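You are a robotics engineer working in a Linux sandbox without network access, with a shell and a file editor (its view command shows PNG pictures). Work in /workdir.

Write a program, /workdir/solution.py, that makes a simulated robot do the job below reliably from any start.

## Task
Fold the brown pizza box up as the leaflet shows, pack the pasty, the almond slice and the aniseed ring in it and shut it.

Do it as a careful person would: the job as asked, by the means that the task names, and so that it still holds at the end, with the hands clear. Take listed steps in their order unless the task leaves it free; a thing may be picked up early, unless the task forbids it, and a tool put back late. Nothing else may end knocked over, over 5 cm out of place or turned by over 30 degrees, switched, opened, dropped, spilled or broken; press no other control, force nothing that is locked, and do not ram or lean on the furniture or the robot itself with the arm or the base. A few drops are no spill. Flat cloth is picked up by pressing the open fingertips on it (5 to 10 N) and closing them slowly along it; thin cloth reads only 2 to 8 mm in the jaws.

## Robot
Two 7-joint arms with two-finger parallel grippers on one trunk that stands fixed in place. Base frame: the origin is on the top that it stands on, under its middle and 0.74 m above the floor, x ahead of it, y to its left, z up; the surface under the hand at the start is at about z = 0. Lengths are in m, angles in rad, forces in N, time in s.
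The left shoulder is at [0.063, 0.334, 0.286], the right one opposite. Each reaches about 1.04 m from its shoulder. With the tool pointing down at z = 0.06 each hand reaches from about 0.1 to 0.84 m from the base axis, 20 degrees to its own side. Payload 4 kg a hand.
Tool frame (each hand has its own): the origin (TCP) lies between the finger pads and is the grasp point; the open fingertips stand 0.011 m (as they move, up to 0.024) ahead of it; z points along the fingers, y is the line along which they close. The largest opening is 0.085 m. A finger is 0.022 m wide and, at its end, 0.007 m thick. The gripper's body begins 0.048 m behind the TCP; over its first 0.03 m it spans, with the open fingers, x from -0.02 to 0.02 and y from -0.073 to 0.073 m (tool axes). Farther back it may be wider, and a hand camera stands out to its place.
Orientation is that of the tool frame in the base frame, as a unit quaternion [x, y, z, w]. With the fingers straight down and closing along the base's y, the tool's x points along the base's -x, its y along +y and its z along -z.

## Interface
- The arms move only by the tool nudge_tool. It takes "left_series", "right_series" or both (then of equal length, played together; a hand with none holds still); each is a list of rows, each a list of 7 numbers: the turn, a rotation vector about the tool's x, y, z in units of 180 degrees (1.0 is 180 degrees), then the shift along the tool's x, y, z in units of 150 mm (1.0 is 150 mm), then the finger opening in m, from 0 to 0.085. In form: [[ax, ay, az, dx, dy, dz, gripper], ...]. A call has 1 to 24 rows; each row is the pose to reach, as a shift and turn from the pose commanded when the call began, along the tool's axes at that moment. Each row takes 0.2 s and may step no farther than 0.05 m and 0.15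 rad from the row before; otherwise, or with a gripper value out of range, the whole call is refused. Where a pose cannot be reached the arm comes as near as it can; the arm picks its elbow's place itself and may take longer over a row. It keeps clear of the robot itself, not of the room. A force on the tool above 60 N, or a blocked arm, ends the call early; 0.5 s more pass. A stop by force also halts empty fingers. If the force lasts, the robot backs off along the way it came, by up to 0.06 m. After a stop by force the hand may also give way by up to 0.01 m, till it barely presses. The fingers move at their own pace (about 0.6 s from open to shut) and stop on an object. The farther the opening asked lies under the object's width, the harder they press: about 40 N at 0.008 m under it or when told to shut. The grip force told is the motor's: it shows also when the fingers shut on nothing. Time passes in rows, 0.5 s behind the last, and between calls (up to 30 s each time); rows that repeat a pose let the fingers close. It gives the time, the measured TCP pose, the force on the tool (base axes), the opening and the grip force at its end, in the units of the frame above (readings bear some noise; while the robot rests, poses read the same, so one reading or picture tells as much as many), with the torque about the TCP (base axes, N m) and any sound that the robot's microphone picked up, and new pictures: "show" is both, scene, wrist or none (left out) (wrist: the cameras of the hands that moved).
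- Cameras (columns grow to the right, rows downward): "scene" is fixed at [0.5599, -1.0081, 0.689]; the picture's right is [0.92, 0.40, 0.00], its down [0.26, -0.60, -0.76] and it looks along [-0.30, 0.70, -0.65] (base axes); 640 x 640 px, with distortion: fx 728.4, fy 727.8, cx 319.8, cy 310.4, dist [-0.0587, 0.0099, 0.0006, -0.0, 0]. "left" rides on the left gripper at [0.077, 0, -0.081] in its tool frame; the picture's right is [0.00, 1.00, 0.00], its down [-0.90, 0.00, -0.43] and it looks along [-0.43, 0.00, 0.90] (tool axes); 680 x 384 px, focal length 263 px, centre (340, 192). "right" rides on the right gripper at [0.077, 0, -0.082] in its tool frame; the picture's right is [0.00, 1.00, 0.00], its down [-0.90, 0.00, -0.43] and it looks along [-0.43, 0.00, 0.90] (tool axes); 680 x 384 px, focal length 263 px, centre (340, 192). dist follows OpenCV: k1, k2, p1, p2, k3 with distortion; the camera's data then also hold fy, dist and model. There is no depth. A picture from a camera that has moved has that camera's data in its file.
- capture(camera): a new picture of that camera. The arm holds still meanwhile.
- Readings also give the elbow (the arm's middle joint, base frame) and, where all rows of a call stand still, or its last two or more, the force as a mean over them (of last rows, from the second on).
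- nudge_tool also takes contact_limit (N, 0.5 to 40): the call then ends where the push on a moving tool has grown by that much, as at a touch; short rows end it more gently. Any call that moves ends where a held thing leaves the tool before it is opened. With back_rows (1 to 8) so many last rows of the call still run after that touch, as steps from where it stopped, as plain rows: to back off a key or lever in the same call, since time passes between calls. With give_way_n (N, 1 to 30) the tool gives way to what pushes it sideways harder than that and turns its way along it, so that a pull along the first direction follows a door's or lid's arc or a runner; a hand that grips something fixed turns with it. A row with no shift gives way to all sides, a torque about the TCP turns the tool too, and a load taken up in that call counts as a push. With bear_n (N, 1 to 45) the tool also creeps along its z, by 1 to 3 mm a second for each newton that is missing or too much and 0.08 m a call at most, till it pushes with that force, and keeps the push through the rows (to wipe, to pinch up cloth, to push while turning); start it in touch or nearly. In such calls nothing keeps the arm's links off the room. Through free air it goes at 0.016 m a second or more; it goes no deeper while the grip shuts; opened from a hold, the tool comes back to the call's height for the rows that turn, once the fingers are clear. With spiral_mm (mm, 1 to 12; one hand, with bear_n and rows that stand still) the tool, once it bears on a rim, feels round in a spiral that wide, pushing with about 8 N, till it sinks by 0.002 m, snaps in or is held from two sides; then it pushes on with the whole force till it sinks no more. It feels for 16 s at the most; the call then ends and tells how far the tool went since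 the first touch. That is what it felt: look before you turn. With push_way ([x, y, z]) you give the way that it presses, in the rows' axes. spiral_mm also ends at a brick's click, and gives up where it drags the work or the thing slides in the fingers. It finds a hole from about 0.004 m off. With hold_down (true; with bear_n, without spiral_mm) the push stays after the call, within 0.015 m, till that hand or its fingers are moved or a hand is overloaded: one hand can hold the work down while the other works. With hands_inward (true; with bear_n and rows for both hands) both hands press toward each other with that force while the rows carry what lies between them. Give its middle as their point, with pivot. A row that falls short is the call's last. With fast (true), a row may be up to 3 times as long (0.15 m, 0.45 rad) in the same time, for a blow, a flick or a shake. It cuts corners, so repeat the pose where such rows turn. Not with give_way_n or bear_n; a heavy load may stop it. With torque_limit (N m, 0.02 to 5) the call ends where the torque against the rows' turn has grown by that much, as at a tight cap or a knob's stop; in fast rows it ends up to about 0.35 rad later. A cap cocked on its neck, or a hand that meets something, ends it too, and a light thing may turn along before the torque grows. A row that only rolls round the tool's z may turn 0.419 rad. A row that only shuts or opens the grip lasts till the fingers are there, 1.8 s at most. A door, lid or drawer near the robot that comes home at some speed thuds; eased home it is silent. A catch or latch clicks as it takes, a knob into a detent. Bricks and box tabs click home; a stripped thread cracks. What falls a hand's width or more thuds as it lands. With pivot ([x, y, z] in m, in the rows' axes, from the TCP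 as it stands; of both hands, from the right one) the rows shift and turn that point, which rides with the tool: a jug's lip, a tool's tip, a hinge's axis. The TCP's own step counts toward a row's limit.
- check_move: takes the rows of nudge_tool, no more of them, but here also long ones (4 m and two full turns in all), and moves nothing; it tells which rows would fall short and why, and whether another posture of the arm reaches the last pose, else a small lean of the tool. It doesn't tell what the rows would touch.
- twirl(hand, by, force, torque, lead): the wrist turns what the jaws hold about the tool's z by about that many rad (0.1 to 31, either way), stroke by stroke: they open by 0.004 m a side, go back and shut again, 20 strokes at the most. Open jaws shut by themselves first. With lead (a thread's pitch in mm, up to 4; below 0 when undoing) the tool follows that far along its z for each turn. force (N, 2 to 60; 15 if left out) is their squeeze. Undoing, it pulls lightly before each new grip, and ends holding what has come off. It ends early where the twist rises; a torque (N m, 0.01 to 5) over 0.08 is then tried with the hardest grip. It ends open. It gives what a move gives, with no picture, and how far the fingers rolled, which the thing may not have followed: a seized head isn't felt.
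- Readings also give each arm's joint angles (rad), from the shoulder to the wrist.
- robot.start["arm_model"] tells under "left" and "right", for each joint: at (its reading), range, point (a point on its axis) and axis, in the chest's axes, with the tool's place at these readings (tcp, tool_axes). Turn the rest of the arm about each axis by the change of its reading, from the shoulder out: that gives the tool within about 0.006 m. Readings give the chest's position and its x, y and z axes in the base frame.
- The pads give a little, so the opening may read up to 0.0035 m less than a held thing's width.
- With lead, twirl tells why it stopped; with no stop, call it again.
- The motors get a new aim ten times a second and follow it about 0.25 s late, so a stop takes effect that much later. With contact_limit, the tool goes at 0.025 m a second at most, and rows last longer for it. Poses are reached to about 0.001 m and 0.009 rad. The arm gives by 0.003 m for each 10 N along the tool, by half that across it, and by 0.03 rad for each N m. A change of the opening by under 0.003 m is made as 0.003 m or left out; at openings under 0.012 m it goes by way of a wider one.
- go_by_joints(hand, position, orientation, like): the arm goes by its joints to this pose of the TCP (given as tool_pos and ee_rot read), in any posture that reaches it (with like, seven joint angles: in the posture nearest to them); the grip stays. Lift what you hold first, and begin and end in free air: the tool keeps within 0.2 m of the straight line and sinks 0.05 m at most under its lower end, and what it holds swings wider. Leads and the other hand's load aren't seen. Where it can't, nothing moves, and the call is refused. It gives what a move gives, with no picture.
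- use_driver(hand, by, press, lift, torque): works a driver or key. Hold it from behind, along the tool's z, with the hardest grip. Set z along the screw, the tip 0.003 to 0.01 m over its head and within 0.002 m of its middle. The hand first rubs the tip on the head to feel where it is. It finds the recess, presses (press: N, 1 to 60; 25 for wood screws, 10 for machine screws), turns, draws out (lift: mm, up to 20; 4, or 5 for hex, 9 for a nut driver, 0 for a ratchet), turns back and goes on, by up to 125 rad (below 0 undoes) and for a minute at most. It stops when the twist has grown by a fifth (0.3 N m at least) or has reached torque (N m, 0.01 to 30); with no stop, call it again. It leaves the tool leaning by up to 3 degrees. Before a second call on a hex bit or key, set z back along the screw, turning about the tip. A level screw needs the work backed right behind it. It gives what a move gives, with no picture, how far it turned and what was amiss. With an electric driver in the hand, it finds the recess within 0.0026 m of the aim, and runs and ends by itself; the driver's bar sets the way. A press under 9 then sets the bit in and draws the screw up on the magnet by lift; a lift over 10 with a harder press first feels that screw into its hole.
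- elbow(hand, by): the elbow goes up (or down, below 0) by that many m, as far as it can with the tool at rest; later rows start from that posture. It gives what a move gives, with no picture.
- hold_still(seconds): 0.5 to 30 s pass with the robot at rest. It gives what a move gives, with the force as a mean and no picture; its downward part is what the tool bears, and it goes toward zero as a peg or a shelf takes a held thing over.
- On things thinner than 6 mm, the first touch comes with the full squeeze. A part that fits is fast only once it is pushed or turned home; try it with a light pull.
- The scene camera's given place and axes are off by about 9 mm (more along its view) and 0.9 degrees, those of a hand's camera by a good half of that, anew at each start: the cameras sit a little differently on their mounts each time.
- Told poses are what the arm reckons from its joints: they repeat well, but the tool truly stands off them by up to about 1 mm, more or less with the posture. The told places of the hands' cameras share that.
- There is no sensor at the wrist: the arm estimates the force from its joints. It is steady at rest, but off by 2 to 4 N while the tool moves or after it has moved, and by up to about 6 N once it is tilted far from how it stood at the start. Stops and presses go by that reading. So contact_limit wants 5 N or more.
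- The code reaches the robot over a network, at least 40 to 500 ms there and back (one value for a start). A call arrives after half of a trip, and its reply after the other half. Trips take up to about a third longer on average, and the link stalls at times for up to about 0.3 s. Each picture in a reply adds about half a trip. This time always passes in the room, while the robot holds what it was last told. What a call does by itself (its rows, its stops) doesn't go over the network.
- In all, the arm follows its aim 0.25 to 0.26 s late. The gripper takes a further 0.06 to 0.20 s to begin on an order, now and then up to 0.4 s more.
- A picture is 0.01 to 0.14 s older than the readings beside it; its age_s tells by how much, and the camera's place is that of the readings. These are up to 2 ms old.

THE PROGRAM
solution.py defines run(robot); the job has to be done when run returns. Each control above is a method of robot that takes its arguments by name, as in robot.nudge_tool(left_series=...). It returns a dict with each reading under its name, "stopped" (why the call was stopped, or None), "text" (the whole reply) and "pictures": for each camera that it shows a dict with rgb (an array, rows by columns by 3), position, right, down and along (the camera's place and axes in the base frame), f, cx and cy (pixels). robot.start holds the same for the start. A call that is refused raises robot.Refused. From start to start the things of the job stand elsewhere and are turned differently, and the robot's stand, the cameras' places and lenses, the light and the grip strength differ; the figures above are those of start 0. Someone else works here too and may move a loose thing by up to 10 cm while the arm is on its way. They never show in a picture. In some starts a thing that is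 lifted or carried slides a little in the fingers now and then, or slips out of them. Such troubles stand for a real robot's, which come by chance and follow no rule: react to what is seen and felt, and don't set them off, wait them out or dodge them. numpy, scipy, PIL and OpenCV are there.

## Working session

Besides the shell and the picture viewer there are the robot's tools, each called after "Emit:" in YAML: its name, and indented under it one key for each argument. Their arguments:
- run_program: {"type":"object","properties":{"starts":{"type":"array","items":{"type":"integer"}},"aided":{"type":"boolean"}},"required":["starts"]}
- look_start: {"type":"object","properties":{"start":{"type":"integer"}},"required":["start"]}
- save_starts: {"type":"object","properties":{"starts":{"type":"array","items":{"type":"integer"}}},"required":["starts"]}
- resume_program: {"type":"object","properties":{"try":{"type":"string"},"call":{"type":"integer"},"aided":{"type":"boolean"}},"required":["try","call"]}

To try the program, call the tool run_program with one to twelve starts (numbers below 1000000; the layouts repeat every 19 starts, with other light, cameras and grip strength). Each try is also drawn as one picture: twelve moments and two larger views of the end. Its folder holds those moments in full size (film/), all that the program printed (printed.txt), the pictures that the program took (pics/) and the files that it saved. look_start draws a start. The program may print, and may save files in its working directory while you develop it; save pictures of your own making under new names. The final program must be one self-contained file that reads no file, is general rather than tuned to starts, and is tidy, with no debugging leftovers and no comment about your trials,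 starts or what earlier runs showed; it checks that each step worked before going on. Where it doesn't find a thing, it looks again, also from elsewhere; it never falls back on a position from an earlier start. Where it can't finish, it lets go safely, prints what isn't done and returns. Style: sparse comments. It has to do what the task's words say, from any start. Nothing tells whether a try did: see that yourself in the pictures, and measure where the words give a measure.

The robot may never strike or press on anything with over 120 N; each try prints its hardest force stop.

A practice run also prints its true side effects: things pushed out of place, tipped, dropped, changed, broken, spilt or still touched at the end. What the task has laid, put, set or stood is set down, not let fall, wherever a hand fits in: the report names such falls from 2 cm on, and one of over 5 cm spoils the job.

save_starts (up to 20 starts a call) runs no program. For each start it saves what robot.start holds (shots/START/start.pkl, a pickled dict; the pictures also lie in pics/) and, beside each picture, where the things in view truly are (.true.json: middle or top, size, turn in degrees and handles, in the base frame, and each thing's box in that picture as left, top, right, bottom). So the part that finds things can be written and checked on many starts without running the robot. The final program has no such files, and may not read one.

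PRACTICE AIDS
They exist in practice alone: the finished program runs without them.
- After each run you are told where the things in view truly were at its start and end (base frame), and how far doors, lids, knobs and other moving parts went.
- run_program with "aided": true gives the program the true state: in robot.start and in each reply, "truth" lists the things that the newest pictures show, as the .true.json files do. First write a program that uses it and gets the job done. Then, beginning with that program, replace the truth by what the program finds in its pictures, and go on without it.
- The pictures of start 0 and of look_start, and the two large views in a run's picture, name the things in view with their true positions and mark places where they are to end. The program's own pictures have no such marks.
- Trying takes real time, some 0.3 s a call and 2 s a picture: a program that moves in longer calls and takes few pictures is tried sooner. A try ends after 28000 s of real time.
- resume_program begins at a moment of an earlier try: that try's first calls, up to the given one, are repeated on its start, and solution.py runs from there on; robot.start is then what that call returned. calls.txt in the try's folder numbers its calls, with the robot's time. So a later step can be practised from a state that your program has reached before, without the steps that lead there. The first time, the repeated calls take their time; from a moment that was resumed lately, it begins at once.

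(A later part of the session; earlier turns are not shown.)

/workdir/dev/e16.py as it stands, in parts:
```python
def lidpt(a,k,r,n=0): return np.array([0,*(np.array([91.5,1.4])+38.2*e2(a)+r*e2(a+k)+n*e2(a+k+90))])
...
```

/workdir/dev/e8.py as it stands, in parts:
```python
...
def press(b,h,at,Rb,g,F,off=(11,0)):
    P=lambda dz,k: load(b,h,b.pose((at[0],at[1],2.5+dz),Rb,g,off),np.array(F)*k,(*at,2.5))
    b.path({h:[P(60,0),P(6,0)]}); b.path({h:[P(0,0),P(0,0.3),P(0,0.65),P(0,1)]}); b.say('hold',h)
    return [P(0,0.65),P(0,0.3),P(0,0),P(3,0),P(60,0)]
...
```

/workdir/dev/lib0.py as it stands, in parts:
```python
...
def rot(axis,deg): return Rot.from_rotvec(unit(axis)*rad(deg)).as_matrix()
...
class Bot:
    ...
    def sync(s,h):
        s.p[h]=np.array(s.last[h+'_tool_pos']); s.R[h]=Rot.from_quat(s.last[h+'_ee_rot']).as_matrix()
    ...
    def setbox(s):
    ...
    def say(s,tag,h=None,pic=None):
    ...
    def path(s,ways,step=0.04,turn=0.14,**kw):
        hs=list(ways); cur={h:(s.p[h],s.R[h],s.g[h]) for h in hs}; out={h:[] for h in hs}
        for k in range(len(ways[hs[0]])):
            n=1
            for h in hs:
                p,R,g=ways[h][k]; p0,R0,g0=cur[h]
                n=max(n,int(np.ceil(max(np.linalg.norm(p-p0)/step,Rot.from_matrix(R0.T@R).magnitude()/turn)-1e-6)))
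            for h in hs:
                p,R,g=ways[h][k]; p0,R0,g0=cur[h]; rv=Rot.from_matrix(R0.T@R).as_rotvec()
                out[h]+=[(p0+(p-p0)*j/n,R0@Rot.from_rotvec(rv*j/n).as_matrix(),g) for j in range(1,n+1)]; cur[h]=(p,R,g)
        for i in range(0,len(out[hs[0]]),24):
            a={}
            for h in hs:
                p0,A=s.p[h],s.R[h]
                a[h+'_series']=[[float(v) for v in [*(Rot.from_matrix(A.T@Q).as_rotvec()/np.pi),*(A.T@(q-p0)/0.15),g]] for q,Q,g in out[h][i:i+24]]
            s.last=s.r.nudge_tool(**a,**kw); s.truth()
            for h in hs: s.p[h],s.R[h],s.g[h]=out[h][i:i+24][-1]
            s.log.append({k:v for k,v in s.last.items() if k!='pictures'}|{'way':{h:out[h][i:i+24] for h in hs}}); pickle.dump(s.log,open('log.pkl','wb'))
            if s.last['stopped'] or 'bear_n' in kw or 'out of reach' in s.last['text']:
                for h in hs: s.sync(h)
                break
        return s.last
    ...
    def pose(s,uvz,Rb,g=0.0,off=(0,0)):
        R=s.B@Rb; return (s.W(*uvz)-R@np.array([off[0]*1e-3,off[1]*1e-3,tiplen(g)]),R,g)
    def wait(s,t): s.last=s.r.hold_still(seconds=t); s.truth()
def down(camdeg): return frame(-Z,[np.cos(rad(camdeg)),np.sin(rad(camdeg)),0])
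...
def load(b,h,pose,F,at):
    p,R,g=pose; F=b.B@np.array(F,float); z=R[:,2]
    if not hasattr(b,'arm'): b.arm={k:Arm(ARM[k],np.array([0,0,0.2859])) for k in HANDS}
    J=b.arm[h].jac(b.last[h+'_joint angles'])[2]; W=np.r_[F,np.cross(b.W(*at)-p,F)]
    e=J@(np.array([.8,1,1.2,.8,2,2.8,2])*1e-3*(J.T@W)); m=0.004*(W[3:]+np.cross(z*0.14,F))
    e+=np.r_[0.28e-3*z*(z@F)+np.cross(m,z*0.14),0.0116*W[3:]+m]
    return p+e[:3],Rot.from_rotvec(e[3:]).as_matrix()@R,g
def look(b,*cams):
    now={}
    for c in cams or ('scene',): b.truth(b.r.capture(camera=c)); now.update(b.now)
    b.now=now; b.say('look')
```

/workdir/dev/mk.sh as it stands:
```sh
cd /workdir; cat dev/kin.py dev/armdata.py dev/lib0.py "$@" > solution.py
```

View /workdir/runs/023_start1/film.png

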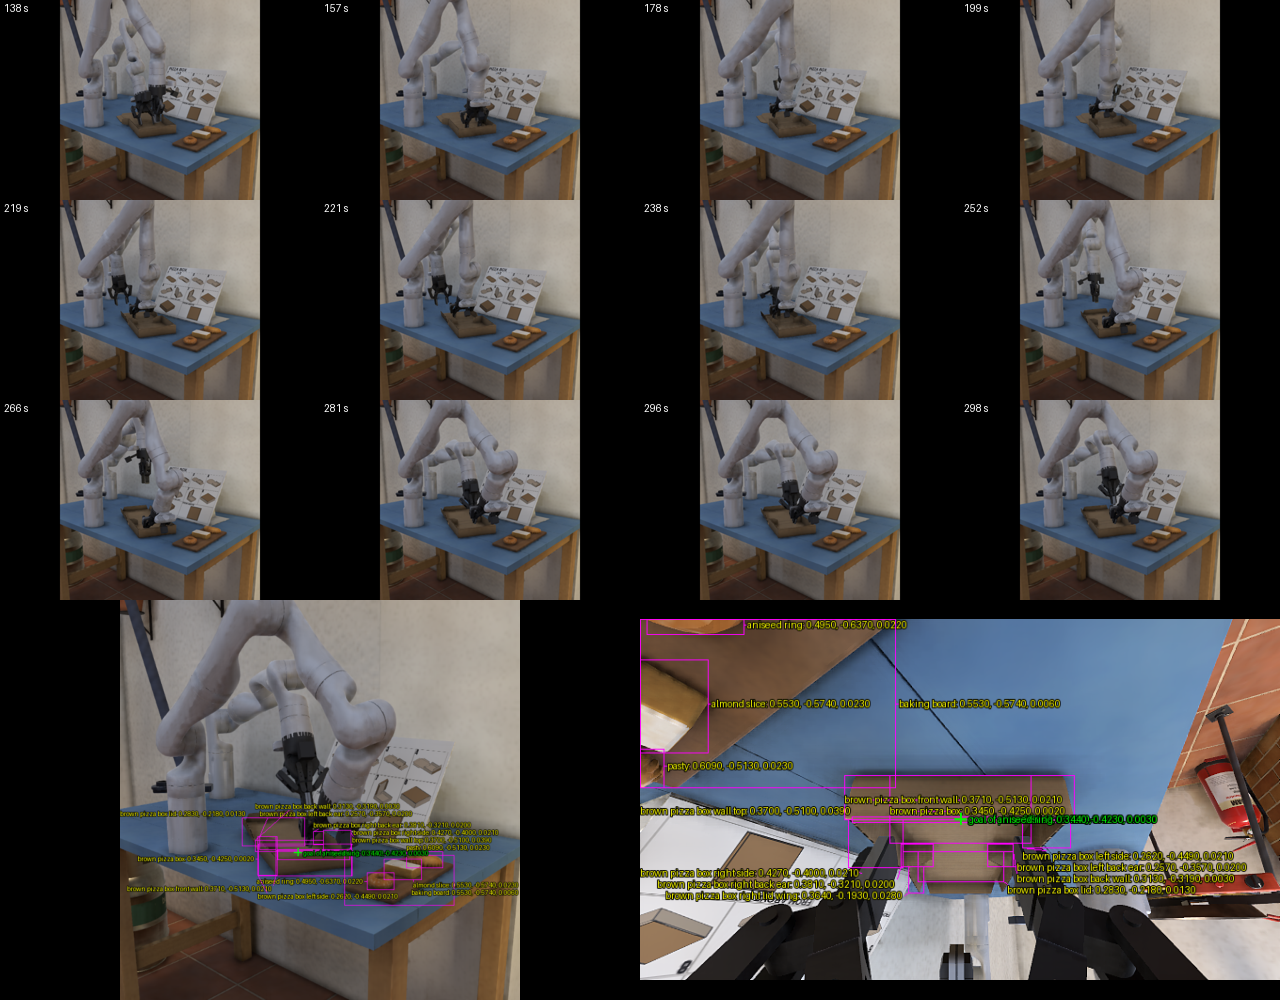

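```bash
cd /workdir
cat > dev/e17.py <<'E'
def run(robot):
    b=Bot(robot); look(b); b.setbox(); RH=rot(X,38)@down(-90)
    b.path({'right':[(b.p['right']+Z*0.02,b.R['right'],0.06)]}); b.sync('right'); b.sync('left'); look(b); b.setbox()
    up=press(b,'right',(0,-45),RH,0.06,(0,0,-20)); look(b,'scene'); b.setbox()
    RR=rot(X,-5)@down(180); off=(0,25*np.sign(RR[1,1]))
    P=lambda at,F=(0,0): load(b,'left',b.pose(at,RR,0.05,off),(0,*F),at)
    def go(tag,*w): b.path({'left':list(w)}); b.say(tag,'left')
    go('pre',P((0,318,70)),P((0,314,8)),P((0,312,0),(0,-2)),P((0,305,0),(0,-2)),P((0,304,0),(-6,-1)))
    A=lambda a: P(lidpt(a,0,174,0)-Z*min(4,1.4+a/5),-6*e2(a)+e2(a+90))
    go('25',*[A(a) for a in (1,3,8,15,25)]); look(b)
    go('50',*[A(a) for a in (33,42,50)]); look(b)
    go('off',A(42),A(33),A(25),P(lidpt(20,0,175,-3)),P(lidpt(20,0,200))); look(b,'scene')
    RC=rot(X,-35)@down(90)
    C=lambda a,k,F=0: load(b,'left',b.pose(lidpt(a,k,150,-1.4),RC,0,(-11,0)),(0,0,-F),lidpt(a,k,150))
    E=lambda a,dv=0,dz=0: b.pose(lidpt(a,0,173,-1.4)+RC[:,2]*23+Y*dv+Z*dz,RC,0,(-11,0))
    go('eng',E(20,40,40),E(20,40,40),E(17,25),E(20),E(30),E(42),E(55),C(65,0),C(75,0),C(85,5),C(92,12)); look(b)
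    go('50',C(92,25),C(92,38),C(92,50)); b.wait(4); look(b)
    go('back',C(80,40),C(65,30),C(50,20)); look(b)
    b.path({'right':up+[b.pose((0,-110,70),RH,0.06),b.pose((0,-110,8),RH,0.06,(11,0)),b.pose((0,-94,22),RH,0.06,(-11,0))]}); look(b,'scene'); b.setbox()
    go('65',C(65,30),C(80,40),C(92,50),C(92,58),C(92,65)); look(b)
    C2=lambda a,k,F=0: load(b,'left',b.pose(lidpt(a,k,128,-1.4),RC,0,(11,0)),(0,0,-F),lidpt(a,k,128))
    go('76',C2(92,70),C2(92,76)); look(b,'scene','left')
    go('82',C2(92,82)); look(b)
    go('90',C2(90,90,2)); look(b,'scene')
    go('10N',C2(90,90,10)); b.wait(8); b.say('held','left')
    go('up',C2(90,90),C2(90,85),C2(90,80)); look(b,'scene')
    go('off',b.pose((0,-40,130),RC,0)); look(b,'scene','left')
E
sh dev/mk.sh dev/e3.py dev/e8.py dev/e10.py dev/e12.py dev/e15.py dev/e16.py dev/e17.py
```

```text
(no output)
```

Emit:
resume_program:
  try: "023_start1"
  call: 132
  aided: true

```text
start 1: the program ran to its end; ended at 307 s after 39 calls; force stops 0; side effects: none; picture: runs/024_start1/film.png
truly, at the start (base frame, m): brown pizza box middle [0.345, -0.419, 0.002], turned 17.0 degrees; pasty middle [0.609, -0.513, 0.023], turned 137.0 degrees; brown pizza box inside top [0.344, -0.417, 0.003], turned 17.0 degrees; almond slice middle [0.553, -0.574, 0.023], turned 137.0 degrees; aniseed ring middle [0.495, -0.637, 0.022], turned 137.0 degrees; brown pizza box inner wall middle [0.391, -0.567, 0.002], turned to 0.0 degrees (shut 90.0, open 0.0); baking board middle [0.553, -0.574, 0.006], turned 137.0 degrees; brown pizza box wall top middle [0.384, -0.546, 0.002], turned to 0.0 degrees (shut 90.0, open 0.0); brown pizza box right front ear middle [0.478, -0.494, 0.002], turned to 0.0 degrees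 (shut 90.0, open 0.0); brown pizza box front wall middle [0.377, -0.525, 0.002], turned to -0.0 degrees (shut 90.0, open 0.0); brown pizza box lid flap middle [0.251, -0.116, 0.002], turned to 0.0 degrees (shut 90.0, open 0.0); brown pizza box right lid wing middle [0.372, -0.181, 0.002], turned to 0.0 degrees (shut 90.0, open 0.0); brown pizza box leaflet middle [0.563, -0.186, 0.133], turned -50.0 degrees; brown pizza box left front ear middle [0.277, -0.557, 0.002], turned to 0.0 degrees (shut 90.0, open 0.0); brown pizza box right side middle [0.446, -0.387, 0.002], turned to 0.0 degrees (shut 90.0, open 0.0); brown pizza box lid middle [0.28, -0.212, 0.002], turned to 0.0 degrees (shut 90.0, open 0.0)
truly, at the end (base frame, m): brown pizza box middle [0.345, -0.427, 0.002], turned 17.0 degrees; pasty middle [0.609, -0.513, 0.023], turned 137.0 degrees; brown pizza box inside top [0.345, -0.425, 0.003], turned 17.0 degrees; almond slice middle [0.553, -0.574, 0.023], turned 137.0 degrees; aniseed ring middle [0.495, -0.637, 0.022], turned 137.0 degrees; brown pizza box front wall middle [0.372, -0.515, 0.021], turned to 89.2 degrees (shut 90.0, open 0.0); brown pizza box wall top middle [0.371, -0.512, 0.039], turned to 93.7 degrees (shut 90.0, open 0.0); brown pizza box inner wall middle [0.37, -0.508, 0.02], turned to 85.2 degrees (shut 90.0, open 0.0); brown pizza box right side middle [0.428, -0.402, 0.021], turned to 90.6 degrees (shut 90.0, open 0.0); brown pizza box left side middle [0.263, -0.452, 0.021], turned to 90.7 degrees (shut 90.0, open 0.0); baking board middle [0.553, -0.574, 0.006], turned 137.0 degrees; brown pizza box right back ear middle [0.382, -0.323, 0.02], turned to 87.1 degrees (shut 90.0, open 0.0); brown pizza box left back ear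 middle [0.258, -0.359, 0.02], turned to 85.0 degrees (shut 90.0, open 0.0); brown pizza box back wall middle [0.313, -0.321, 0.002], turned to 1.7 degrees (shut 90.0, open 0.0); brown pizza box lid middle [0.284, -0.221, 0.018], turned to 8.6 degrees (shut 90.0, open 0.0); brown pizza box right lid wing middle [0.364, -0.197, 0.033], turned to 82.0 degrees (shut 90.0, open 0.0)
truly, parts that move: brown pizza box inner wall turns from 90 (shut) to 0 (open) degrees: 0 at the start, 0 to 85.2 on the way, 85.2 at the end; brown pizza box wall top turns from 90 (shut) to 0 (open) degrees: 0 at the start, 0 to 93.8 on the way, 93.7 at the end; brown pizza box right front ear turns from 90 (shut) to 0 (open) degrees: 0 at the start, 0 to 89.5 on the way, 89.5 at the end; brown pizza box front wall turns from 90 (shut) to 0 (open) degrees: -0 at the start, -0 to 89.2 on the way, 89.2 at the end; brown pizza box lid flap turns from 90 (shut) to 0 (open) degrees: 0 at the start, 0 to 172 on the way, 101.9 at the end; brown pizza box right lid wing turns from 90 (shut) to 0 (open) degrees: 0 at the start, 0 to 82.1 on the way, 82 at the end; brown pizza box left front ear turns from 90 (shut) to 0 (open) degrees: 0 at the start, 0 to 89.5 on the way, 89.5 at the end; brown pizza box right side turns from 90 (shut) to 0 (open) degrees: 0 at the start, 0 to 90.6 on the way, 90.6 at the end
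252s look: wt=94 fw=89 lbe=85 rs=91 ls=91 flap=102 rw=82 lw=78 box[ 0.1 -0.4  2. ] y17.0 t0 taken
254s look: rbe=87 box[ 0.1 -0.4  2. ] y17.0 t0
257s hold:  box[ 0.3 -0.5  2. ] y17.0 t0 | r tip[  0.3 -36.3   9.2] F[ 0.7  1.8 19.2] g60.8
257s look:  box[ 0.3 -0.5  2. ] y17.0 t0
259s pre:  box[ 0.1 -0.4  2. ] y17.0 t0 | l tip[ -0.6 278.3   2.7] F[0.9 8.1 3.3] g50.8
261s 25: bw=12 lid=15 box[ 0.1 -0.4  2. ] y17.0 t0 | l tip[ -0.5 258.5  88. ] F[-0.9  5.3  2.7] g50.8
261s look:  box[ 0.1 -0.4  2. ] y17.0 t0
263s 50: bw=2 lid=6 box[ 0.1 -0.4  2. ] y17.0 t0 | l tip[ -0.1 201.  160.4] F[-0.8  0.5 -1.3] g50.1
263s look:  box[ 0.1 -0.4  2. ] y17.0 t0
265s off:  box[ 0.1 -0.4  2. ] y17.0 t0 | l tip[  0.7 290.7  84.9] F[ 0.3  0.5 -0.4] g50.1
265s look:  box[ 0.1 -0.4  2. ] y17.0 t0
272s eng: lid=9 box[ 0.1 -0.4  2. ] y17.0 t0 | l tip[  0.1  65.  178.7] F[-0.8 -0.5 -1. ] g0.0
272s look:  box[ 0.1 -0.4  2. ] y17.0 t0
274s 50:  box[ 0.1 -0.4  2. ] y17.0 t0 | l tip[  0.7 -18.1 126.7] F[ 0.   0.7 -1.1] g0.0
279s look:  box[ 0.1 -0.4  2. ] y17.0 t0
282s back:  box[ 0.1 -0.4  2. ] y17.0 t0 | l tip[  0.6 177.6 164.2] F[-0.9 -0.1 -0.6] g0.0
282s look:  box[ 0.1 -0.4  2. ] y17.0 t0
285s look:  box[-0.6  0.8  2. ] y17.0 t0
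289s 65:  box[-0.2  0.1  2. ] y17.0 t0 | l tip[  0.3 -38.6  92.6] F[-1.1  0.5  1.6] g0.0
289s look:  box[-0.2  0.1  2. ] y17.0 t0
290s 76:  box[-0.2  0.1  2. ] y17.0 t0 | l tip[  0.1 -44.2  74.3] F[-0.1 -0.3 -0.3] g0.0
290s look: iw=85 rfe=90 lfe=90 box[-0.2  0.1  2. ] y17.0 t0
292s 82:  box[-0.2  0.1  2. ] y17.0 t0 | l tip[  0.2 -45.9  61.1] F[ 0.1  1.1 -1.4] g0.0
292s look:  box[-0.2  0.1  2. ] y17.0 t0
293s 90:  box[-0.2  0.1  2. ] y17.0 t0 | l tip[ -0.2 -45.   45.5] F[-1.5 -0.8  1.1] g0.0
293s look:  box[-0.2  0.1  2. ] y17.0 t0
295s 10N:  box[-0.2  0.1  2. ] y17.0 t0 | l tip[ -0.9 -42.9  36.5] F[-1.7  0.2  0.1] g0.0
303s held:  box[-0.2  0.1  2. ] y17.0 t0 | l tip[ -0.9 -42.9  36.4] F[-1.7  0.2 -0.2] g0.0
305s up:  box[-0.2  0.1  2. ] y17.0 t0 | l tip[ -0.1 -43.2  69.5] F[-1.8  0.2 -1.3] g0.0
305s look:  box[-0.2  0.1  2. ] y17.0 t0
306s off:  box[-0.2  0.1  2. ] y17.0 t0 | l tip[ -0.3 -39.4 129.8] F[-0.7 -0.2 -2. ] g0.0
306s look:  box[-0.2  0.1  2. ] y17.0 t0
```

```bash
cd /workdir; grep " 26[3-6]" runs/024_start1/calls.txt
python3 - <<'E'
s=open('dev/e17.py').read().split('\n')
s=[l for l in s if not l.strip().startswith(("go('pre'","go('25'","go('50',*","go('off',A(42)"))]
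s='\n'.join(s).replace("go('eng',E(20,40,40),E(20,40,40),E(17,25),E(20),","L=lambda v,z: b.pose((0,v,z),RC,0,(11,0))\n    go('eng0',L(350,60),L(350,60),L(335,2),L(305,2),E(10),E(20)); look(b)\n    go('eng',")
open('dev/e17.py','w').write(s)
E
sh dev/mk.sh dev/e3.py dev/e8.py dev/e10.py dev/e12.py dev/e15.py dev/e16.py dev/e17.py
```

```text
144 264.7 s nudge_tool
145 264.9 s capture
```

Emit:
resume_program:
  try: "024_start1"
  call: 145
  aided: true

```text
start 1: the program ran to its end; ended at 311 s after 33 calls; force stops 1, the hardest at 64 N; side effects: bake box lid is still touched; picture: runs/025_start1/film.png
truly, at the start (base frame, m): brown pizza box middle [0.345, -0.419, 0.002], turned 17.0 degrees; pasty middle [0.609, -0.513, 0.023], turned 137.0 degrees; brown pizza box inside top [0.344, -0.417, 0.003], turned 17.0 degrees; almond slice middle [0.553, -0.574, 0.023], turned 137.0 degrees; aniseed ring middle [0.495, -0.637, 0.022], turned 137.0 degrees; brown pizza box inner wall middle [0.391, -0.567, 0.002], turned to 0.0 degrees (shut 90.0, open 0.0); baking board middle [0.553, -0.574, 0.006], turned 137.0 degrees; brown pizza box wall top middle [0.384, -0.546, 0.002], turned to 0.0 degrees (shut 90.0, open 0.0); brown pizza box right front ear middle [0.478, -0.494, 0.002], turned to 0.0 degrees (shut 90.0, open 0.0); brown pizza box front wall middle [0.377, -0.525, 0.002], turned to -0.0 degrees (shut 90.0, open 0.0); brown pizza box lid flap middle [0.251, -0.116, 0.002], turned to 0.0 degrees (shut 90.0, open 0.0); brown pizza box right lid wing middle [0.372, -0.181, 0.002], turned to 0.0 degrees (shut 90.0, open 0.0); brown pizza box leaflet middle [0.563, -0.186, 0.133], turned -50.0 degrees; brown pizza box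 left front ear middle [0.277, -0.557, 0.002], turned to 0.0 degrees (shut 90.0, open 0.0); brown pizza box right side middle [0.446, -0.387, 0.002], turned to 0.0 degrees (shut 90.0, open 0.0); brown pizza box lid middle [0.28, -0.212, 0.002], turned to 0.0 degrees (shut 90.0, open 0.0)
truly, at the end (base frame, m): brown pizza box middle [0.369, -0.561, 0.002], turned 22.0 degrees; pasty middle [0.618, -0.524, 0.023], turned 146.0 degrees; brown pizza box inside top [0.368, -0.56, 0.003], turned 22.0 degrees; almond slice middle [0.57, -0.592, 0.023], turned 145.0 degrees; aniseed ring middle [0.519, -0.66, 0.022], turned 144.0 degrees; brown pizza box back wall middle [0.333, -0.471, 0.02], turned to 73.5 degrees (shut 90.0, open 0.0); brown pizza box lid middle [0.338, -0.484, 0.123], turned to 29.3 degrees (shut 90.0, open 0.0); brown pizza box right back ear middle [0.396, -0.455, 0.021], turned to 88.1 degrees (shut 90.0, open 0.0); brown pizza box right lid wing middle [0.422, -0.466, 0.122], turned to 79.0 degrees (shut 90.0, open 0.0); brown pizza box lid flap middle [0.35, -0.514, 0.201], turned to 101.6 degrees (shut 90.0, open 0.0); brown pizza box left back ear middle [0.276, -0.502, 0.021], turned to 88.1 degrees (shut 90.0, open 0.0); brown pizza box right side middle [0.449, -0.529, 0.021], turned to 89.4 degrees (shut 90.0, open 0.0); brown pizza box left lid wing middle [0.264, -0.528, 0.122], turned to 76.0 degrees (shut 90.0, open 0.0); brown pizza box left side middle [0.288, -0.593, 0.021], turned to 89.4 degrees (shut 90.0, open 0.0); brown pizza box wall top middle [0.401, -0.643, 0.039], turned to 93.3 degrees (shut 90.0, open 0.0); brown pizza box front wall middle [0.402, -0.647, 0.021], turned to 89.2 degrees (shut 90.0, open 0.0)
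truly, parts that move: brown pizza box inner wall turns from 90 (shut) to 0 (open) degrees: 0 at the start, 0 to 0 on the way, 0 at the end; brown pizza box wall top turns from 90 (shut) to 0 (open) degrees: 0 at the start, 0 to 93.8 on the way, 93.3 at the end; brown pizza box right front ear turns from 90 (shut) to 0 (open) degrees: 0 at the start, 0 to 0 on the way, 0 at the end; brown pizza box front wall turns from 90 (shut) to 0 (open) degrees: -0 at the start, -0 to 89.2 on the way, 89.2 at the end; brown pizza box lid flap turns from 90 (shut) to 0 (open) degrees: 0 at the start, 0 to 118.9 on the way, 101.6 at the end; brown pizza box right lid wing turns from 90 (shut) to 0 (open) degrees: 0 at the start, 0 to 82.1 on the way, 79 at the end; brown pizza box left front ear turns from 90 (shut) to 0 (open) degrees: 0 at the start, 0 to 0 on the way, 0 at the end; brown pizza box right side turns from 90 (shut) to 0 (open) degrees: 0 at the start, 0 to 90.6 on the way, 89.4 at the end
278s eng: lbe=89 bw=77 lid=30 box[ 0.4 -0.1  2. ] y17.0 t0 | l tip[  0.2  64.2 178.9] F[ 0.2 -0.4 -0.4] g0.0
278s look:  box[ 0.4 -0.1  2. ] y17.0 t0
280s 50: rbe=92 lbe=92 bw=91 lid=46 box[ 0.1 -1.1  4. ] y17.0 t2 | l tip[  0.2 -16.2 138.1] F[-2.5 14.1 11.8] g0.0
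285s look: rbe=108 lbe=108 ls=89 rw=79 lw=76 box[-0.5 -3.   3. ] y17.0 t1
287s back: rbe=87 lbe=85 bw=47 lid=23 box[-0.5 -3.   2. ] y17.0 t0 | l tip[ -0.8 178.9 165.1] F[-1.4 -0.3  1. ] g0.0
287s look:  box[-0.5 -3.   2. ] y17.0 t0
289s look:  box[-0.2 -2.   2. ] y17.0 t0 stopped in row 5 (right hand): the held thing left the tool; the commanded pose is now the measured one
292s 65: rbe=90 lbe=90 bw=91 lid=26 flap=119 box[  -1.5 -102.9    2. ] y17.0 t0 | l tip[  1.2 -37.3 103.5] F[-1.8 13.6 12.9] g0.0
292s look:  box[  -1.5 -102.9    2. ] y17.0 t0
293s 76:  box[  -1.6 -107.     1. ] y17.0 t0 | l tip[  1.3 -43.5 101.9] F[-3.5 23.2 30. ] g0.0
293s look: lid=28 box[  -1.6 -107.     1. ] y17.0 t0
295s 82: rbe=98 lbe=98 box[  -1.6 -107.     1. ] y17.0 t0 | l tip[  0.9 -46.4 100.8] F[-3.1 31.6 40.8] g0.0
295s look:  box[  -1.9 -108.     1. ] y17.0 t0
296s 90: rbe=89 lbe=89 bw=88 lid=30 flap=103 box[  -6.1 -115.     2. ] y18.0 t0 | l tip[  0.5 -47.6  98.8] F[-1.1  2.2 -0.6] g0.0 stops so far: 1, the hardest at 64 N stopped in row 1 (left hand): the force on the tool passed its limit at 64 N (the readings are from after the stop); the commanded pose is now the measured one
296s look:  box[  -6.1 -115.     2. ] y18.0 t0 stops so far: 1, the hardest at 64 N stopped in row 1 (left hand): the force on the tool passed its limit at 64 N (the readings are from after the stop); the commanded pose is now the measured one
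298s 10N: flap=102 box[  -7.5 -123.     2. ] y18.0 t0 | l tip[ -0.  -50.4  86.1] F[-1.9  1.7  2.1] g0.0 stops so far: 2, the hardest at 64 N stopped in row 2 (left hand): the arm was blocked; the commanded pose is now the measured one
307s held:  box[  -7.7 -124.     2. ] y18.0 t0 | l tip[  1.1 -49.9  86.2] F[-1.4  1.3 -0.1] g0.0 stops so far: 2, the hardest at 64 N
308s up:  box[  -7.7 -124.     2. ] y18.0 t0 | l tip[  1.3 -41.9  70.4] F[-0.3  3.2  1.5] g0.0 stops so far: 2, the hardest at 64 N
308s look:  box[  -7.7 -124.     2. ] y18.0 t0 stops so far: 2, the hardest at 64 N
310s off: bw=73 box[ -16.3 -131.8    2. ] y22.0 t0 | l tip[  0.8 -39.8 130.3] F[-1.3 -0.6 -2. ] g0.0 stops so far: 2, the hardest at 64 N
310s look:  box[ -15.4 -132.1    2. ] y22.0 t0 stops so far: 2, the hardest at 64 N
```

```bash
cd /workdir; cat dev/sheet.py; ls runs/025_start1/pics runs/025_start1/film; head -8 runs/025_start1/printed.txt | cut -c1-200; python3 - <<'E'
import pickle
L=pickle.load(open('runs/025_start1/log.pkl','rb'))
for l in L[4:8]:
    print(l['t'],[(t['name'][16:],t.get('now')) for t in l['truth'] if 'now' in t])
print(L[5]['truth'])
E
```

```text
import sys,glob,cv2,numpy as np
d=sorted(glob.glob(f'/workdir/runs/{sys.argv[1]}*'))[-1]
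fs=[f for f in sorted(glob.glob(d+'/pics/*.png')) if '000_' not in f]
print([f.split('/')[-1][:-4] for f in fs])
sel=sys.argv[2:]
if sel and sel[0].startswith('-'): fs=fs[int(sel[0]):]
elif sel: fs=[f for f in fs if any(k in f.split('/')[-1] for k in sel)]
out=[]
for f in fs:
    i=cv2.imread(f)
    if 'scene' in f: i=cv2.resize(i[260:486,100:500],(680,384),interpolation=cv2.INTER_CUBIC)
    i=cv2.convertScaleAbs(i,alpha=min(2,125/i.mean())); cv2.putText(i,f.split('/')[-1][:-4],(5,20),0,0.6,(0,0,255),2); out.append(i)
n=2 if len(out)<=4 else 3
while len(out)%n: out.append(out[0]*0)
cv2.imwrite('/workdir/pics/a.png',np.vstack([np.hstack(out[i:i+n]) for i in range(0,len(out),n)]))
runs/025_start1/film:
00_252s.png
01_265s.png
02_267s.png
03_270s.png
04_279s.png
05_285s.png
06_289s.png
07_292s.png
08_295s.png
09_297s.png
10_310s.png
11_311s.png

runs/025_start1/pics:
186_scene.json
186_scene.png
187_scene.json
187_scene.png
189_scene.json
189_scene.png
192_scene.json
192_scene.png
194_scene.json
194_scene.png
196_scene.json
196_scene.png
199_scene.json
199_scene.png
201_scene.json
201_scene.png
203_scene.json
203_scene.png
205_scene.json
205_scene.png
207_scene.json
207_scene.png
208_left.json
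208_left.png
210_scene.json
210_scene.png
212_scene.json
212_scene.png
216_scene.json
216_scene.png
218_scene.json
218_scene.png
219_left.json
219_left.png
265s look: wt=94 fw=89 rbe=87 lbe=85 rs=91 ls=91 bw=2 lid=6 flap=102 rw=82 lw=78 box[ 0.2 -0.1  2. ] y17.0 t0 taken
266s look:  box[ 0.2 -0.1  2. ] y17.0 t0
270s hold:  box[ 0.4 -0.1  2. ] y17.0 t0 | r tip[  0.2 -36.2   9.1] F[ 1.6  1.6 19.5] g60.8
270s look:  box[ 0.4 -0.1  2. ] y17.0 t0
275s eng0: bw=8 lid=14 box[ 0.4 -0.1  2. ] y17.0 t0 | l tip[  0.  286.2  46.7] F[-0.8 -0.8 -0.2] g0.0
275s look:  box[ 0.4 -0.1  2. ] y17.0 t0
278s eng: lbe=89 bw=77 lid=30 box[ 0.4 -0.1  2. ] y17.0 t0 | l tip[  0.2  64.2 178.9] F[ 0.2 -0.4 -0.4] g0.0
278s look:  box[ 0.4 -0.1  2. ] y17.0 t0
278.3 [('lid flap', 101.6), ('wall top', 93.7), ('front wall', 89.2), ('lid', 30.0), ('right side', 90.6), ('left side', 90.7), ('right lid wing', 82.1), ('left lid wing', 78.3), ('back wall', 77.3), ('right back ear', 88.7), ('left back ear', 88.7)]
280.0 [('wall top', 93.7), ('front wall', 89.2), ('lid flap', 101.6), ('lid', 46.4), ('right side', 90.4), ('left side', 90.4), ('right lid wing', 81.7), ('left lid wing', 77.8), ('back wall', 90.8), ('right back ear', 91.5), ('left back ear', 91.8)]
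287.2 [('lid flap', 101.6), ('wall top', 93.5), ('front wall', 89.2), ('lid', 22.7), ('right side', 89.3), ('left side', 89.3), ('left lid wing', 76.1), ('right lid wing', 79.0), ('right back ear', 87.3), ('left back ear', 85.3), ('back wall', 46.6)]
289.1 [('lid flap', 101.6), ('wall top', 93.4), ('front wall', 89.2), ('lid', 22.6), ('right side', 89.3), ('left side', 89.3), ('right lid wing', 79.0), ('left lid wing', 76.1), ('right back ear', 87.2), ('left back ear', 85.3), ('back wall', 47.1)]
[{'name': 'brown pizza box', 'centre': [0.346, -0.429, 0.004], 'size': [0.173, 0.183, 0.003], 'yaw': 17.0, 'tilt': 2, 'foot_top_z': [0.0, 0.009]}, {'name': 'pasty', 'centre': [0.609, -0.513, 0.023], 'size': [0.084, 0.037, 0.022], 'yaw': 137.0, 'tilt': 0, 'foot_top_z': [0.012, 0.034]}, {'name': 'almond slice', 'centre': [0.553, -0.574, 0.023], 'size': [0.07, 0.038, 0.022], 'yaw': 137.0, 'tilt': 0, 'foot_top_z': [0.012, 0.034]}, {'name': 'aniseed ring', 'centre': [0.495, -0.637, 0.022], 'size': [0.054, 0.051, 0.02], 'yaw': 137.0, 'tilt': 0, 'foot_top_z': [0.012, 0.032]}, {'name': 'brown pizza box wall top', 'centre': [0.372, -0.515, 0.039], 'moves': 'turns', 'axis': [-0.96, -0.29, 0.0], 'pivot': [0.373, -0.519, 0.039], 'now': 93.7, 'shut_open': [90.0, 0.0]}, {'name': 'brown pizza box front wall', 'centre': [0.372, -0.518, 0.021], 'moves': 'turns', 'axis': [-0.96, -0.29, 0.0], 'pivot': [0.372, -0.517, 0.001], 'now': 89.2, 'shut_open': [90.0, 0.0]}, {'name': 'brown pizza box lid flap', 'centre': [0.36, -0.475, 0.146], 'handles': [[0.361, -0.479, 0.139]], 'moves': 'turns', 'axis': [0.96, 0.29, 0.0], 'pivot': [0.358, -0.468, 0.159], 'now': 101.6, 'shut_open': [90.0, 0.0]}, {'name': 'brown pizza box lid', 'centre': [0.339, -0.406, 0.102], 'moves': 'turns', 'axis': [0.96, 0.29, 0.0], 'pivot':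 [0.32, -0.343, 0.045], 'now': 46.4, 'shut_open': [90.0, 0.0]}, {'name': 'brown pizza box right side', 'centre': [0.429, -0.405, 0.023], 'moves': 'turns', 'axis': [0.29, -0.96, -0.03], 'pivot': [0.429, -0.405, 0.004], 'now': 90.4, 'shut_open': [90.0, 0.0]}, {'name': 'brown pizza box left side', 'centre': [0.263, -0.455, 0.023], 'moves': 'turns', 'axis': [-0.29, 0.96, 0.03], 'pivot': [0.263, -0.454, 0.004], 'now': 90.4, 'shut_open': [90.0, 0.0]}, {'name': 'brown pizza box right lid wing', 'centre': [0.423, -0.393, 0.093], 'handles': [[0.427, -0.403, 0.092]], 'moves': 'turns', 'axis': [-0.22, 0.72, -0.66], 'pivot': [0.417, -0.382, 0.102], 'now': 81.7, 'shut_open': [90.0, 0.0]}, {'name': 'brown pizza box left lid wing', 'centre': [0.261, -0.441, 0.093], 'handles': [[0.262, -0.452, 0.093]], 'moves': 'turns', 'axis': [0.22, -0.72, 0.66], 'pivot': [0.26, -0.43, 0.102], 'now': 77.8, 'shut_open': [90.0, 0.0]}, {'name': 'brown pizza box back wall', 'centre': [0.32, -0.342, 0.026], 'moves': 'turns', 'axis': [0.96, 0.29, 0.0], 'pivot': [0.32, -0.342, 0.007], 'now': 90.8, 'shut_open': [90.0, 0.0]}, {'name': 'brown pizza box right back ear', 'centre': [0.383, -0.327, 0.026], 'handles': [[0.368, -0.332, 0.021]], 'moves': 'turns', 'axis': [0.0, -0.03, 1.0], 'pivot': [0.404, -0.321, 0.027], 'now': 91.5, 'shut_open': [90.0, 0.0]}, {'name': 'brown pizza box left back ear', 'centre': [0.259, -0.365, 0.026], 'handles': [[0.274, -0.36, 0.018]], 'moves': 'turns', 'axis': [-0.02, 0.03, -1.0], 'pivot': [0.238, -0.37, 0.027], 'now': 91.8, 'shut_open': [90.0, 0.0]}, {'name': 'baking board', 'centre': [0.553, -0.574, 0.006], 'size': [0.115, 0.26, 0.012], 'yaw': 137.0, 'tilt': 0, 'foot_top_z': [0.0, 0.012]}]
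```

```bash
cd /workdir; python3 - <<'E'
import cv2,numpy as np
o=[]
for f in ('192_scene','194_scene','196_scene'):
    i=cv2.imread(f'runs/025_start1/pics/{f}.png')[270:450,170:370]; o.append(cv2.convertScaleAbs(cv2.resize(i,None,fx=2.6,fy=2.6,interpolation=cv2.INTER_CUBIC),alpha=1.9))
cv2.imwrite('pics/a.png',np.hstack(o))
E
cat dev/vis.py; cat dev/maps.py
```

```text
import numpy as np, cv2, json, pickle
def proj(c,P):
    d=np.asarray(P,float)-np.array(c['position']); z=d@np.array(c['along'])
    x=d@np.array(c['right'])/z; y=d@np.array(c['down'])/z
    if c.get('dist') is not None:
        k1,k2,p1,p2,k3=c['dist']; r=x*x+y*y; s=1+k1*r+k2*r*r+k3*r**3
        x,y=x*s+2*p1*x*y+p2*(r+2*x*x),y*s+p1*(r+2*y*y)+2*p2*x*y
    uv=np.stack([c['f']*x+c['cx'],c.get('fy',c['f'])*y+c['cy']],-1)
    uv[z<0.01]=-1e4
    return uv
def ortho(c,img,o,yaw,ur,vr,res,z):
    u=np.arange(ur[0],ur[1],res); v=np.arange(vr[1],vr[0],-res); U,V=np.meshgrid(u,v)
    P=np.stack([o[0]+U*np.cos(yaw)-V*np.sin(yaw),o[1]+U*np.sin(yaw)+V*np.cos(yaw),U*0+z],-1)
    uv=proj(c,P).astype(np.float32)-0.5
    return cv2.remap(img,uv[...,0],uv[...,1],cv2.INTER_CUBIC)
def load(f):
    return json.load(open(f[:-4]+'.json')),cv2.imread(f)
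def truth(s):
    th={}
    for c in ['scene','left','right']:
        for t in json.load(open(f'/workdir/shots/{s}/pics/000_{c}.true.json'))['things']: th[t['name'].replace('brown pizza box ','')]=t
    return th
import json,numpy as np,cv2,pickle,sys
sys.path.insert(0,'dev')
OUT=[(86.5,-91.5),(89,-136),(112,-136),(123,-118),(123,113),(112,132),(86,132),(82,136),(111,168),(111,284),(82,296),(77,303),(65,332)]
OUT=[(83,-174),(86.5,-130)]+OUT; OUT=np.array(OUT+[(-u,v) for u,v in OUT[::-1]])*1e-3
def T(s):
    d={}
    for c in('scene','left','right'):
        j=json.load(open(f'/workdir/shots/{s}/pics/000_{c}.true.json')); j=j if isinstance(j,list) else j['things']
        for t in j: d[t['name']]=t
    return d
def R2(a): a=np.radians(a); return np.array([[np.cos(a),-np.sin(a)],[np.sin(a),np.cos(a)]])
def rect(t): return np.array([(-1,-1),(1,-1),(1,1),(-1,1)])*np.array(t['size'][:2])/2@R2(t['yaw']).T+t['centre'][:2]
if __name__=='__main__':
    import vis
    tiles=[]; S=360
    for s in range(19):
        d=T(s); st=pickle.load(open(f'shots/{s}/start.pkl','rb')); pic=st['pictures']['scene']
        xs=-0.15+np.arange(360)/S; ys=0.3-np.arange(400)/S; Xg,Yg=np.meshgrid(xs,ys)
        uv=vis.proj(pic,np.stack([Xg,Yg,0*Xg],-1).reshape(-1,3)); uv=np.array(uv[0] if isinstance(uv,tuple) else uv).reshape(400,360,-1).astype(np.float32)
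        im=cv2.remap(pic['rgb'][...,::-1].copy(),uv[...,0],uv[...,1],cv2.INTER_LINEAR); im=(im*0.6+60).astype(np.uint8)
        px=lambda P:np.int32(np.c_[(np.atleast_2d(P)[:,0]+0.15)*S,(0.3-np.atleast_2d(P)[:,1])*S])
        B=d['brown pizza box']; cv2.polylines(im,[px(OUT@R2(B['yaw']).T+B['centre'][:2])],1,(0,0,255),1)
        for n,c in(('baking board',(0,120,0)),('brown pizza box leaflet',(255,0,255))):
            if n in d: cv2.polylines(im,[px(rect(d[n]))],1,c,1)
        for p in((0.06,-0.33),(0,0)): cv2.circle(im,tuple(map(int,px(p)[0])),int(0.048*S),(0,0,0),2)
        cv2.putText(im,str(s),(5,25),0,0.8,(0,255,255),2); tiles.append(im)
    tiles.append(im*0); cv2.imwrite('pics/a.png',np.vstack([np.hstack(tiles[i:i+5]) for i in range(0,20,5)]))
```

View /workdir/pics/a.png

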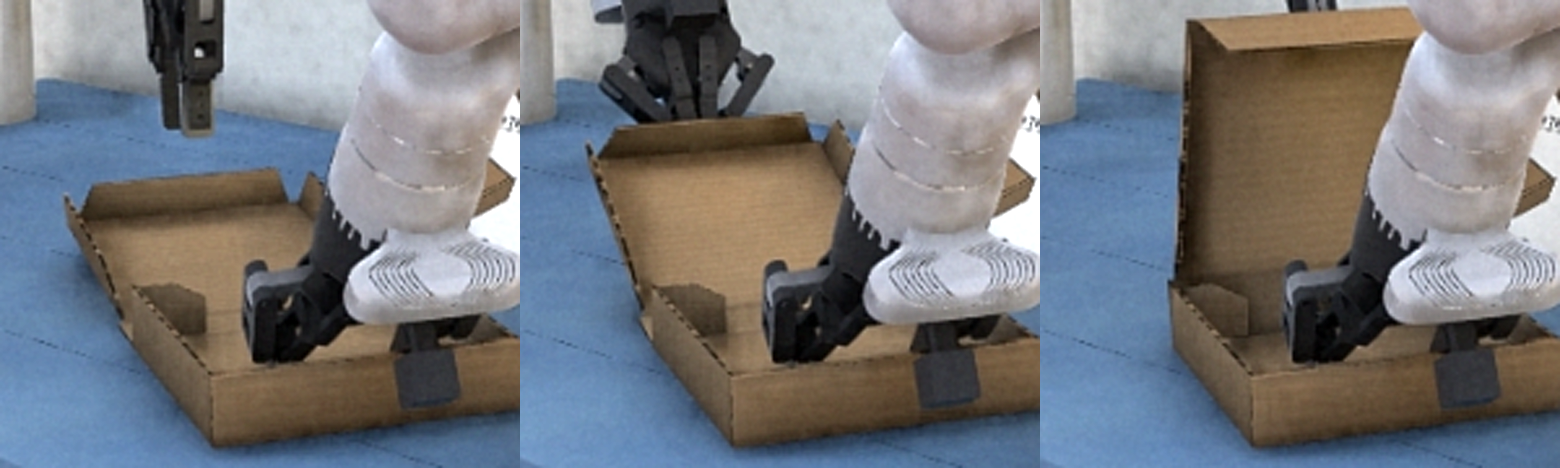

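```bash
cd /workdir; python3 - <<'E'
import cv2,numpy as np
o=[]
for f,x in (('199_scene',190),('205_scene',215)):
    i=cv2.imread(f'runs/025_start1/pics/{f}.png')[300:460,x:x+150]; o.append(cv2.convertScaleAbs(cv2.resize(i,None,fx=4,fy=4,interpolation=cv2.INTER_CUBIC),alpha=1.9))
cv2.imwrite('pics/a.png',np.hstack(o))
E
```

```text
(no output)
```

View /workdir/pics/a.png

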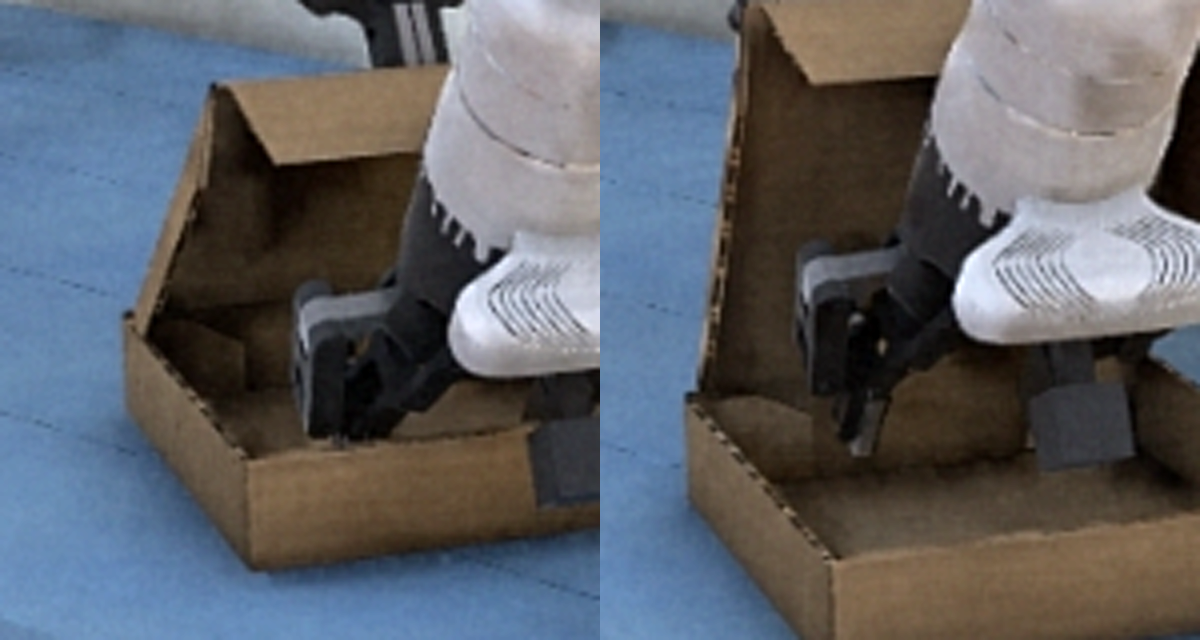

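```bash
cd /workdir
python3 - <<'E'
s=open('dev/lib0.py').read()
s=s.replace("""        for i in range(0,len(out[hs[0]]),24):
""","""        i=-24
        while i+24<len(out[hs[0]]):
            i+=24
""").replace("""                for h in hs: s.sync(h)
                break""","""                for h in (HANDS if s.last['stopped'] else hs): s.sync(h)
                if 'held thing left' not in s.last['text']: break
                i+=int(s.last['text'].split('stopped in row ')[1].split()[0])-25""")
open('dev/lib0.py','w').write(s)
s=open('dev/e17.py').read()
s=s.replace("def run(robot):\n    b=Bot(robot); look(b); b.setbox(); RH=rot(X,38)@down(-90)\n","""def more(b,h,H,d,L,cam,top):
    H=np.array([*H,0.]); d=np.array([*d,0.]); g=0.05
    def P(r,z,F=(0,0),t=0):
        RR=rot(np.cross(Z,d),t)@down(cam); at=H+d*r+Z*z
        return load(b,h,b.pose(at,RR,g,(0,25*np.sign(RR[:,1]@d))),d*F[0]+Z*F[1],at)
    def go(tag,*w): b.path({h:list(w)}); b.say(tag,h)
    D=lambda a,F=9: P(*((L-8)*e2(a)+1.4*e2(a-90)+[0,1.4]),F*e2(a+90),0)
    go('top',P(20,70),P(20,22),*[D(a) for a in np.linspace(95,top,4)]); b.wait(6)
    go('off',D(110,3),P(20,25),P(20,70))
def run(robot):
    b=Bot(robot); look(b); b.setbox(); RH=rot(X,38)@down(-90)
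    more(b,'left',(82,262),(1,0),28.5,90,160); more(b,'left',(-82,262),(-1,0),28.5,90,162)
""").replace("    up=press(b,'right',(0,-45)","    b.path({'right':[b.pose((0,190,70),RH,0.06),b.pose((0,60,90),RH,0.06)]})\n    up=press(b,'right',(0,-45)")
s=s.replace("    RC=rot(X,-35)","""    go('pre',P((0,318,70)),P((0,314,8)),P((0,312,0),(0,-2)),P((0,305,0),(0,-2)),P((0,304,0),(-6,-1)))
    A=lambda a,k,N=6: P(lidpt(a,k,174,0)-Z*1.4,-N*e2(a+k)+e2(a+k+90))
    go('lift',*[A(a,k) for a,k in ((1,1),(3,3),(6,6),(10,12),(12,20),(14,28))]); look(b)
    go('off',A(10,20),A(5,12),A(1,6),A(1,6,0),P((0,330,25))); look(b,'scene')
    RC=rot(X,-35)""")
open('dev/e17.py','w').write(s)
E
sh dev/mk.sh dev/e3.py dev/e8.py dev/e10.py dev/e12.py dev/e15.py dev/e16.py dev/e17.py
```

```text
(no output)
```

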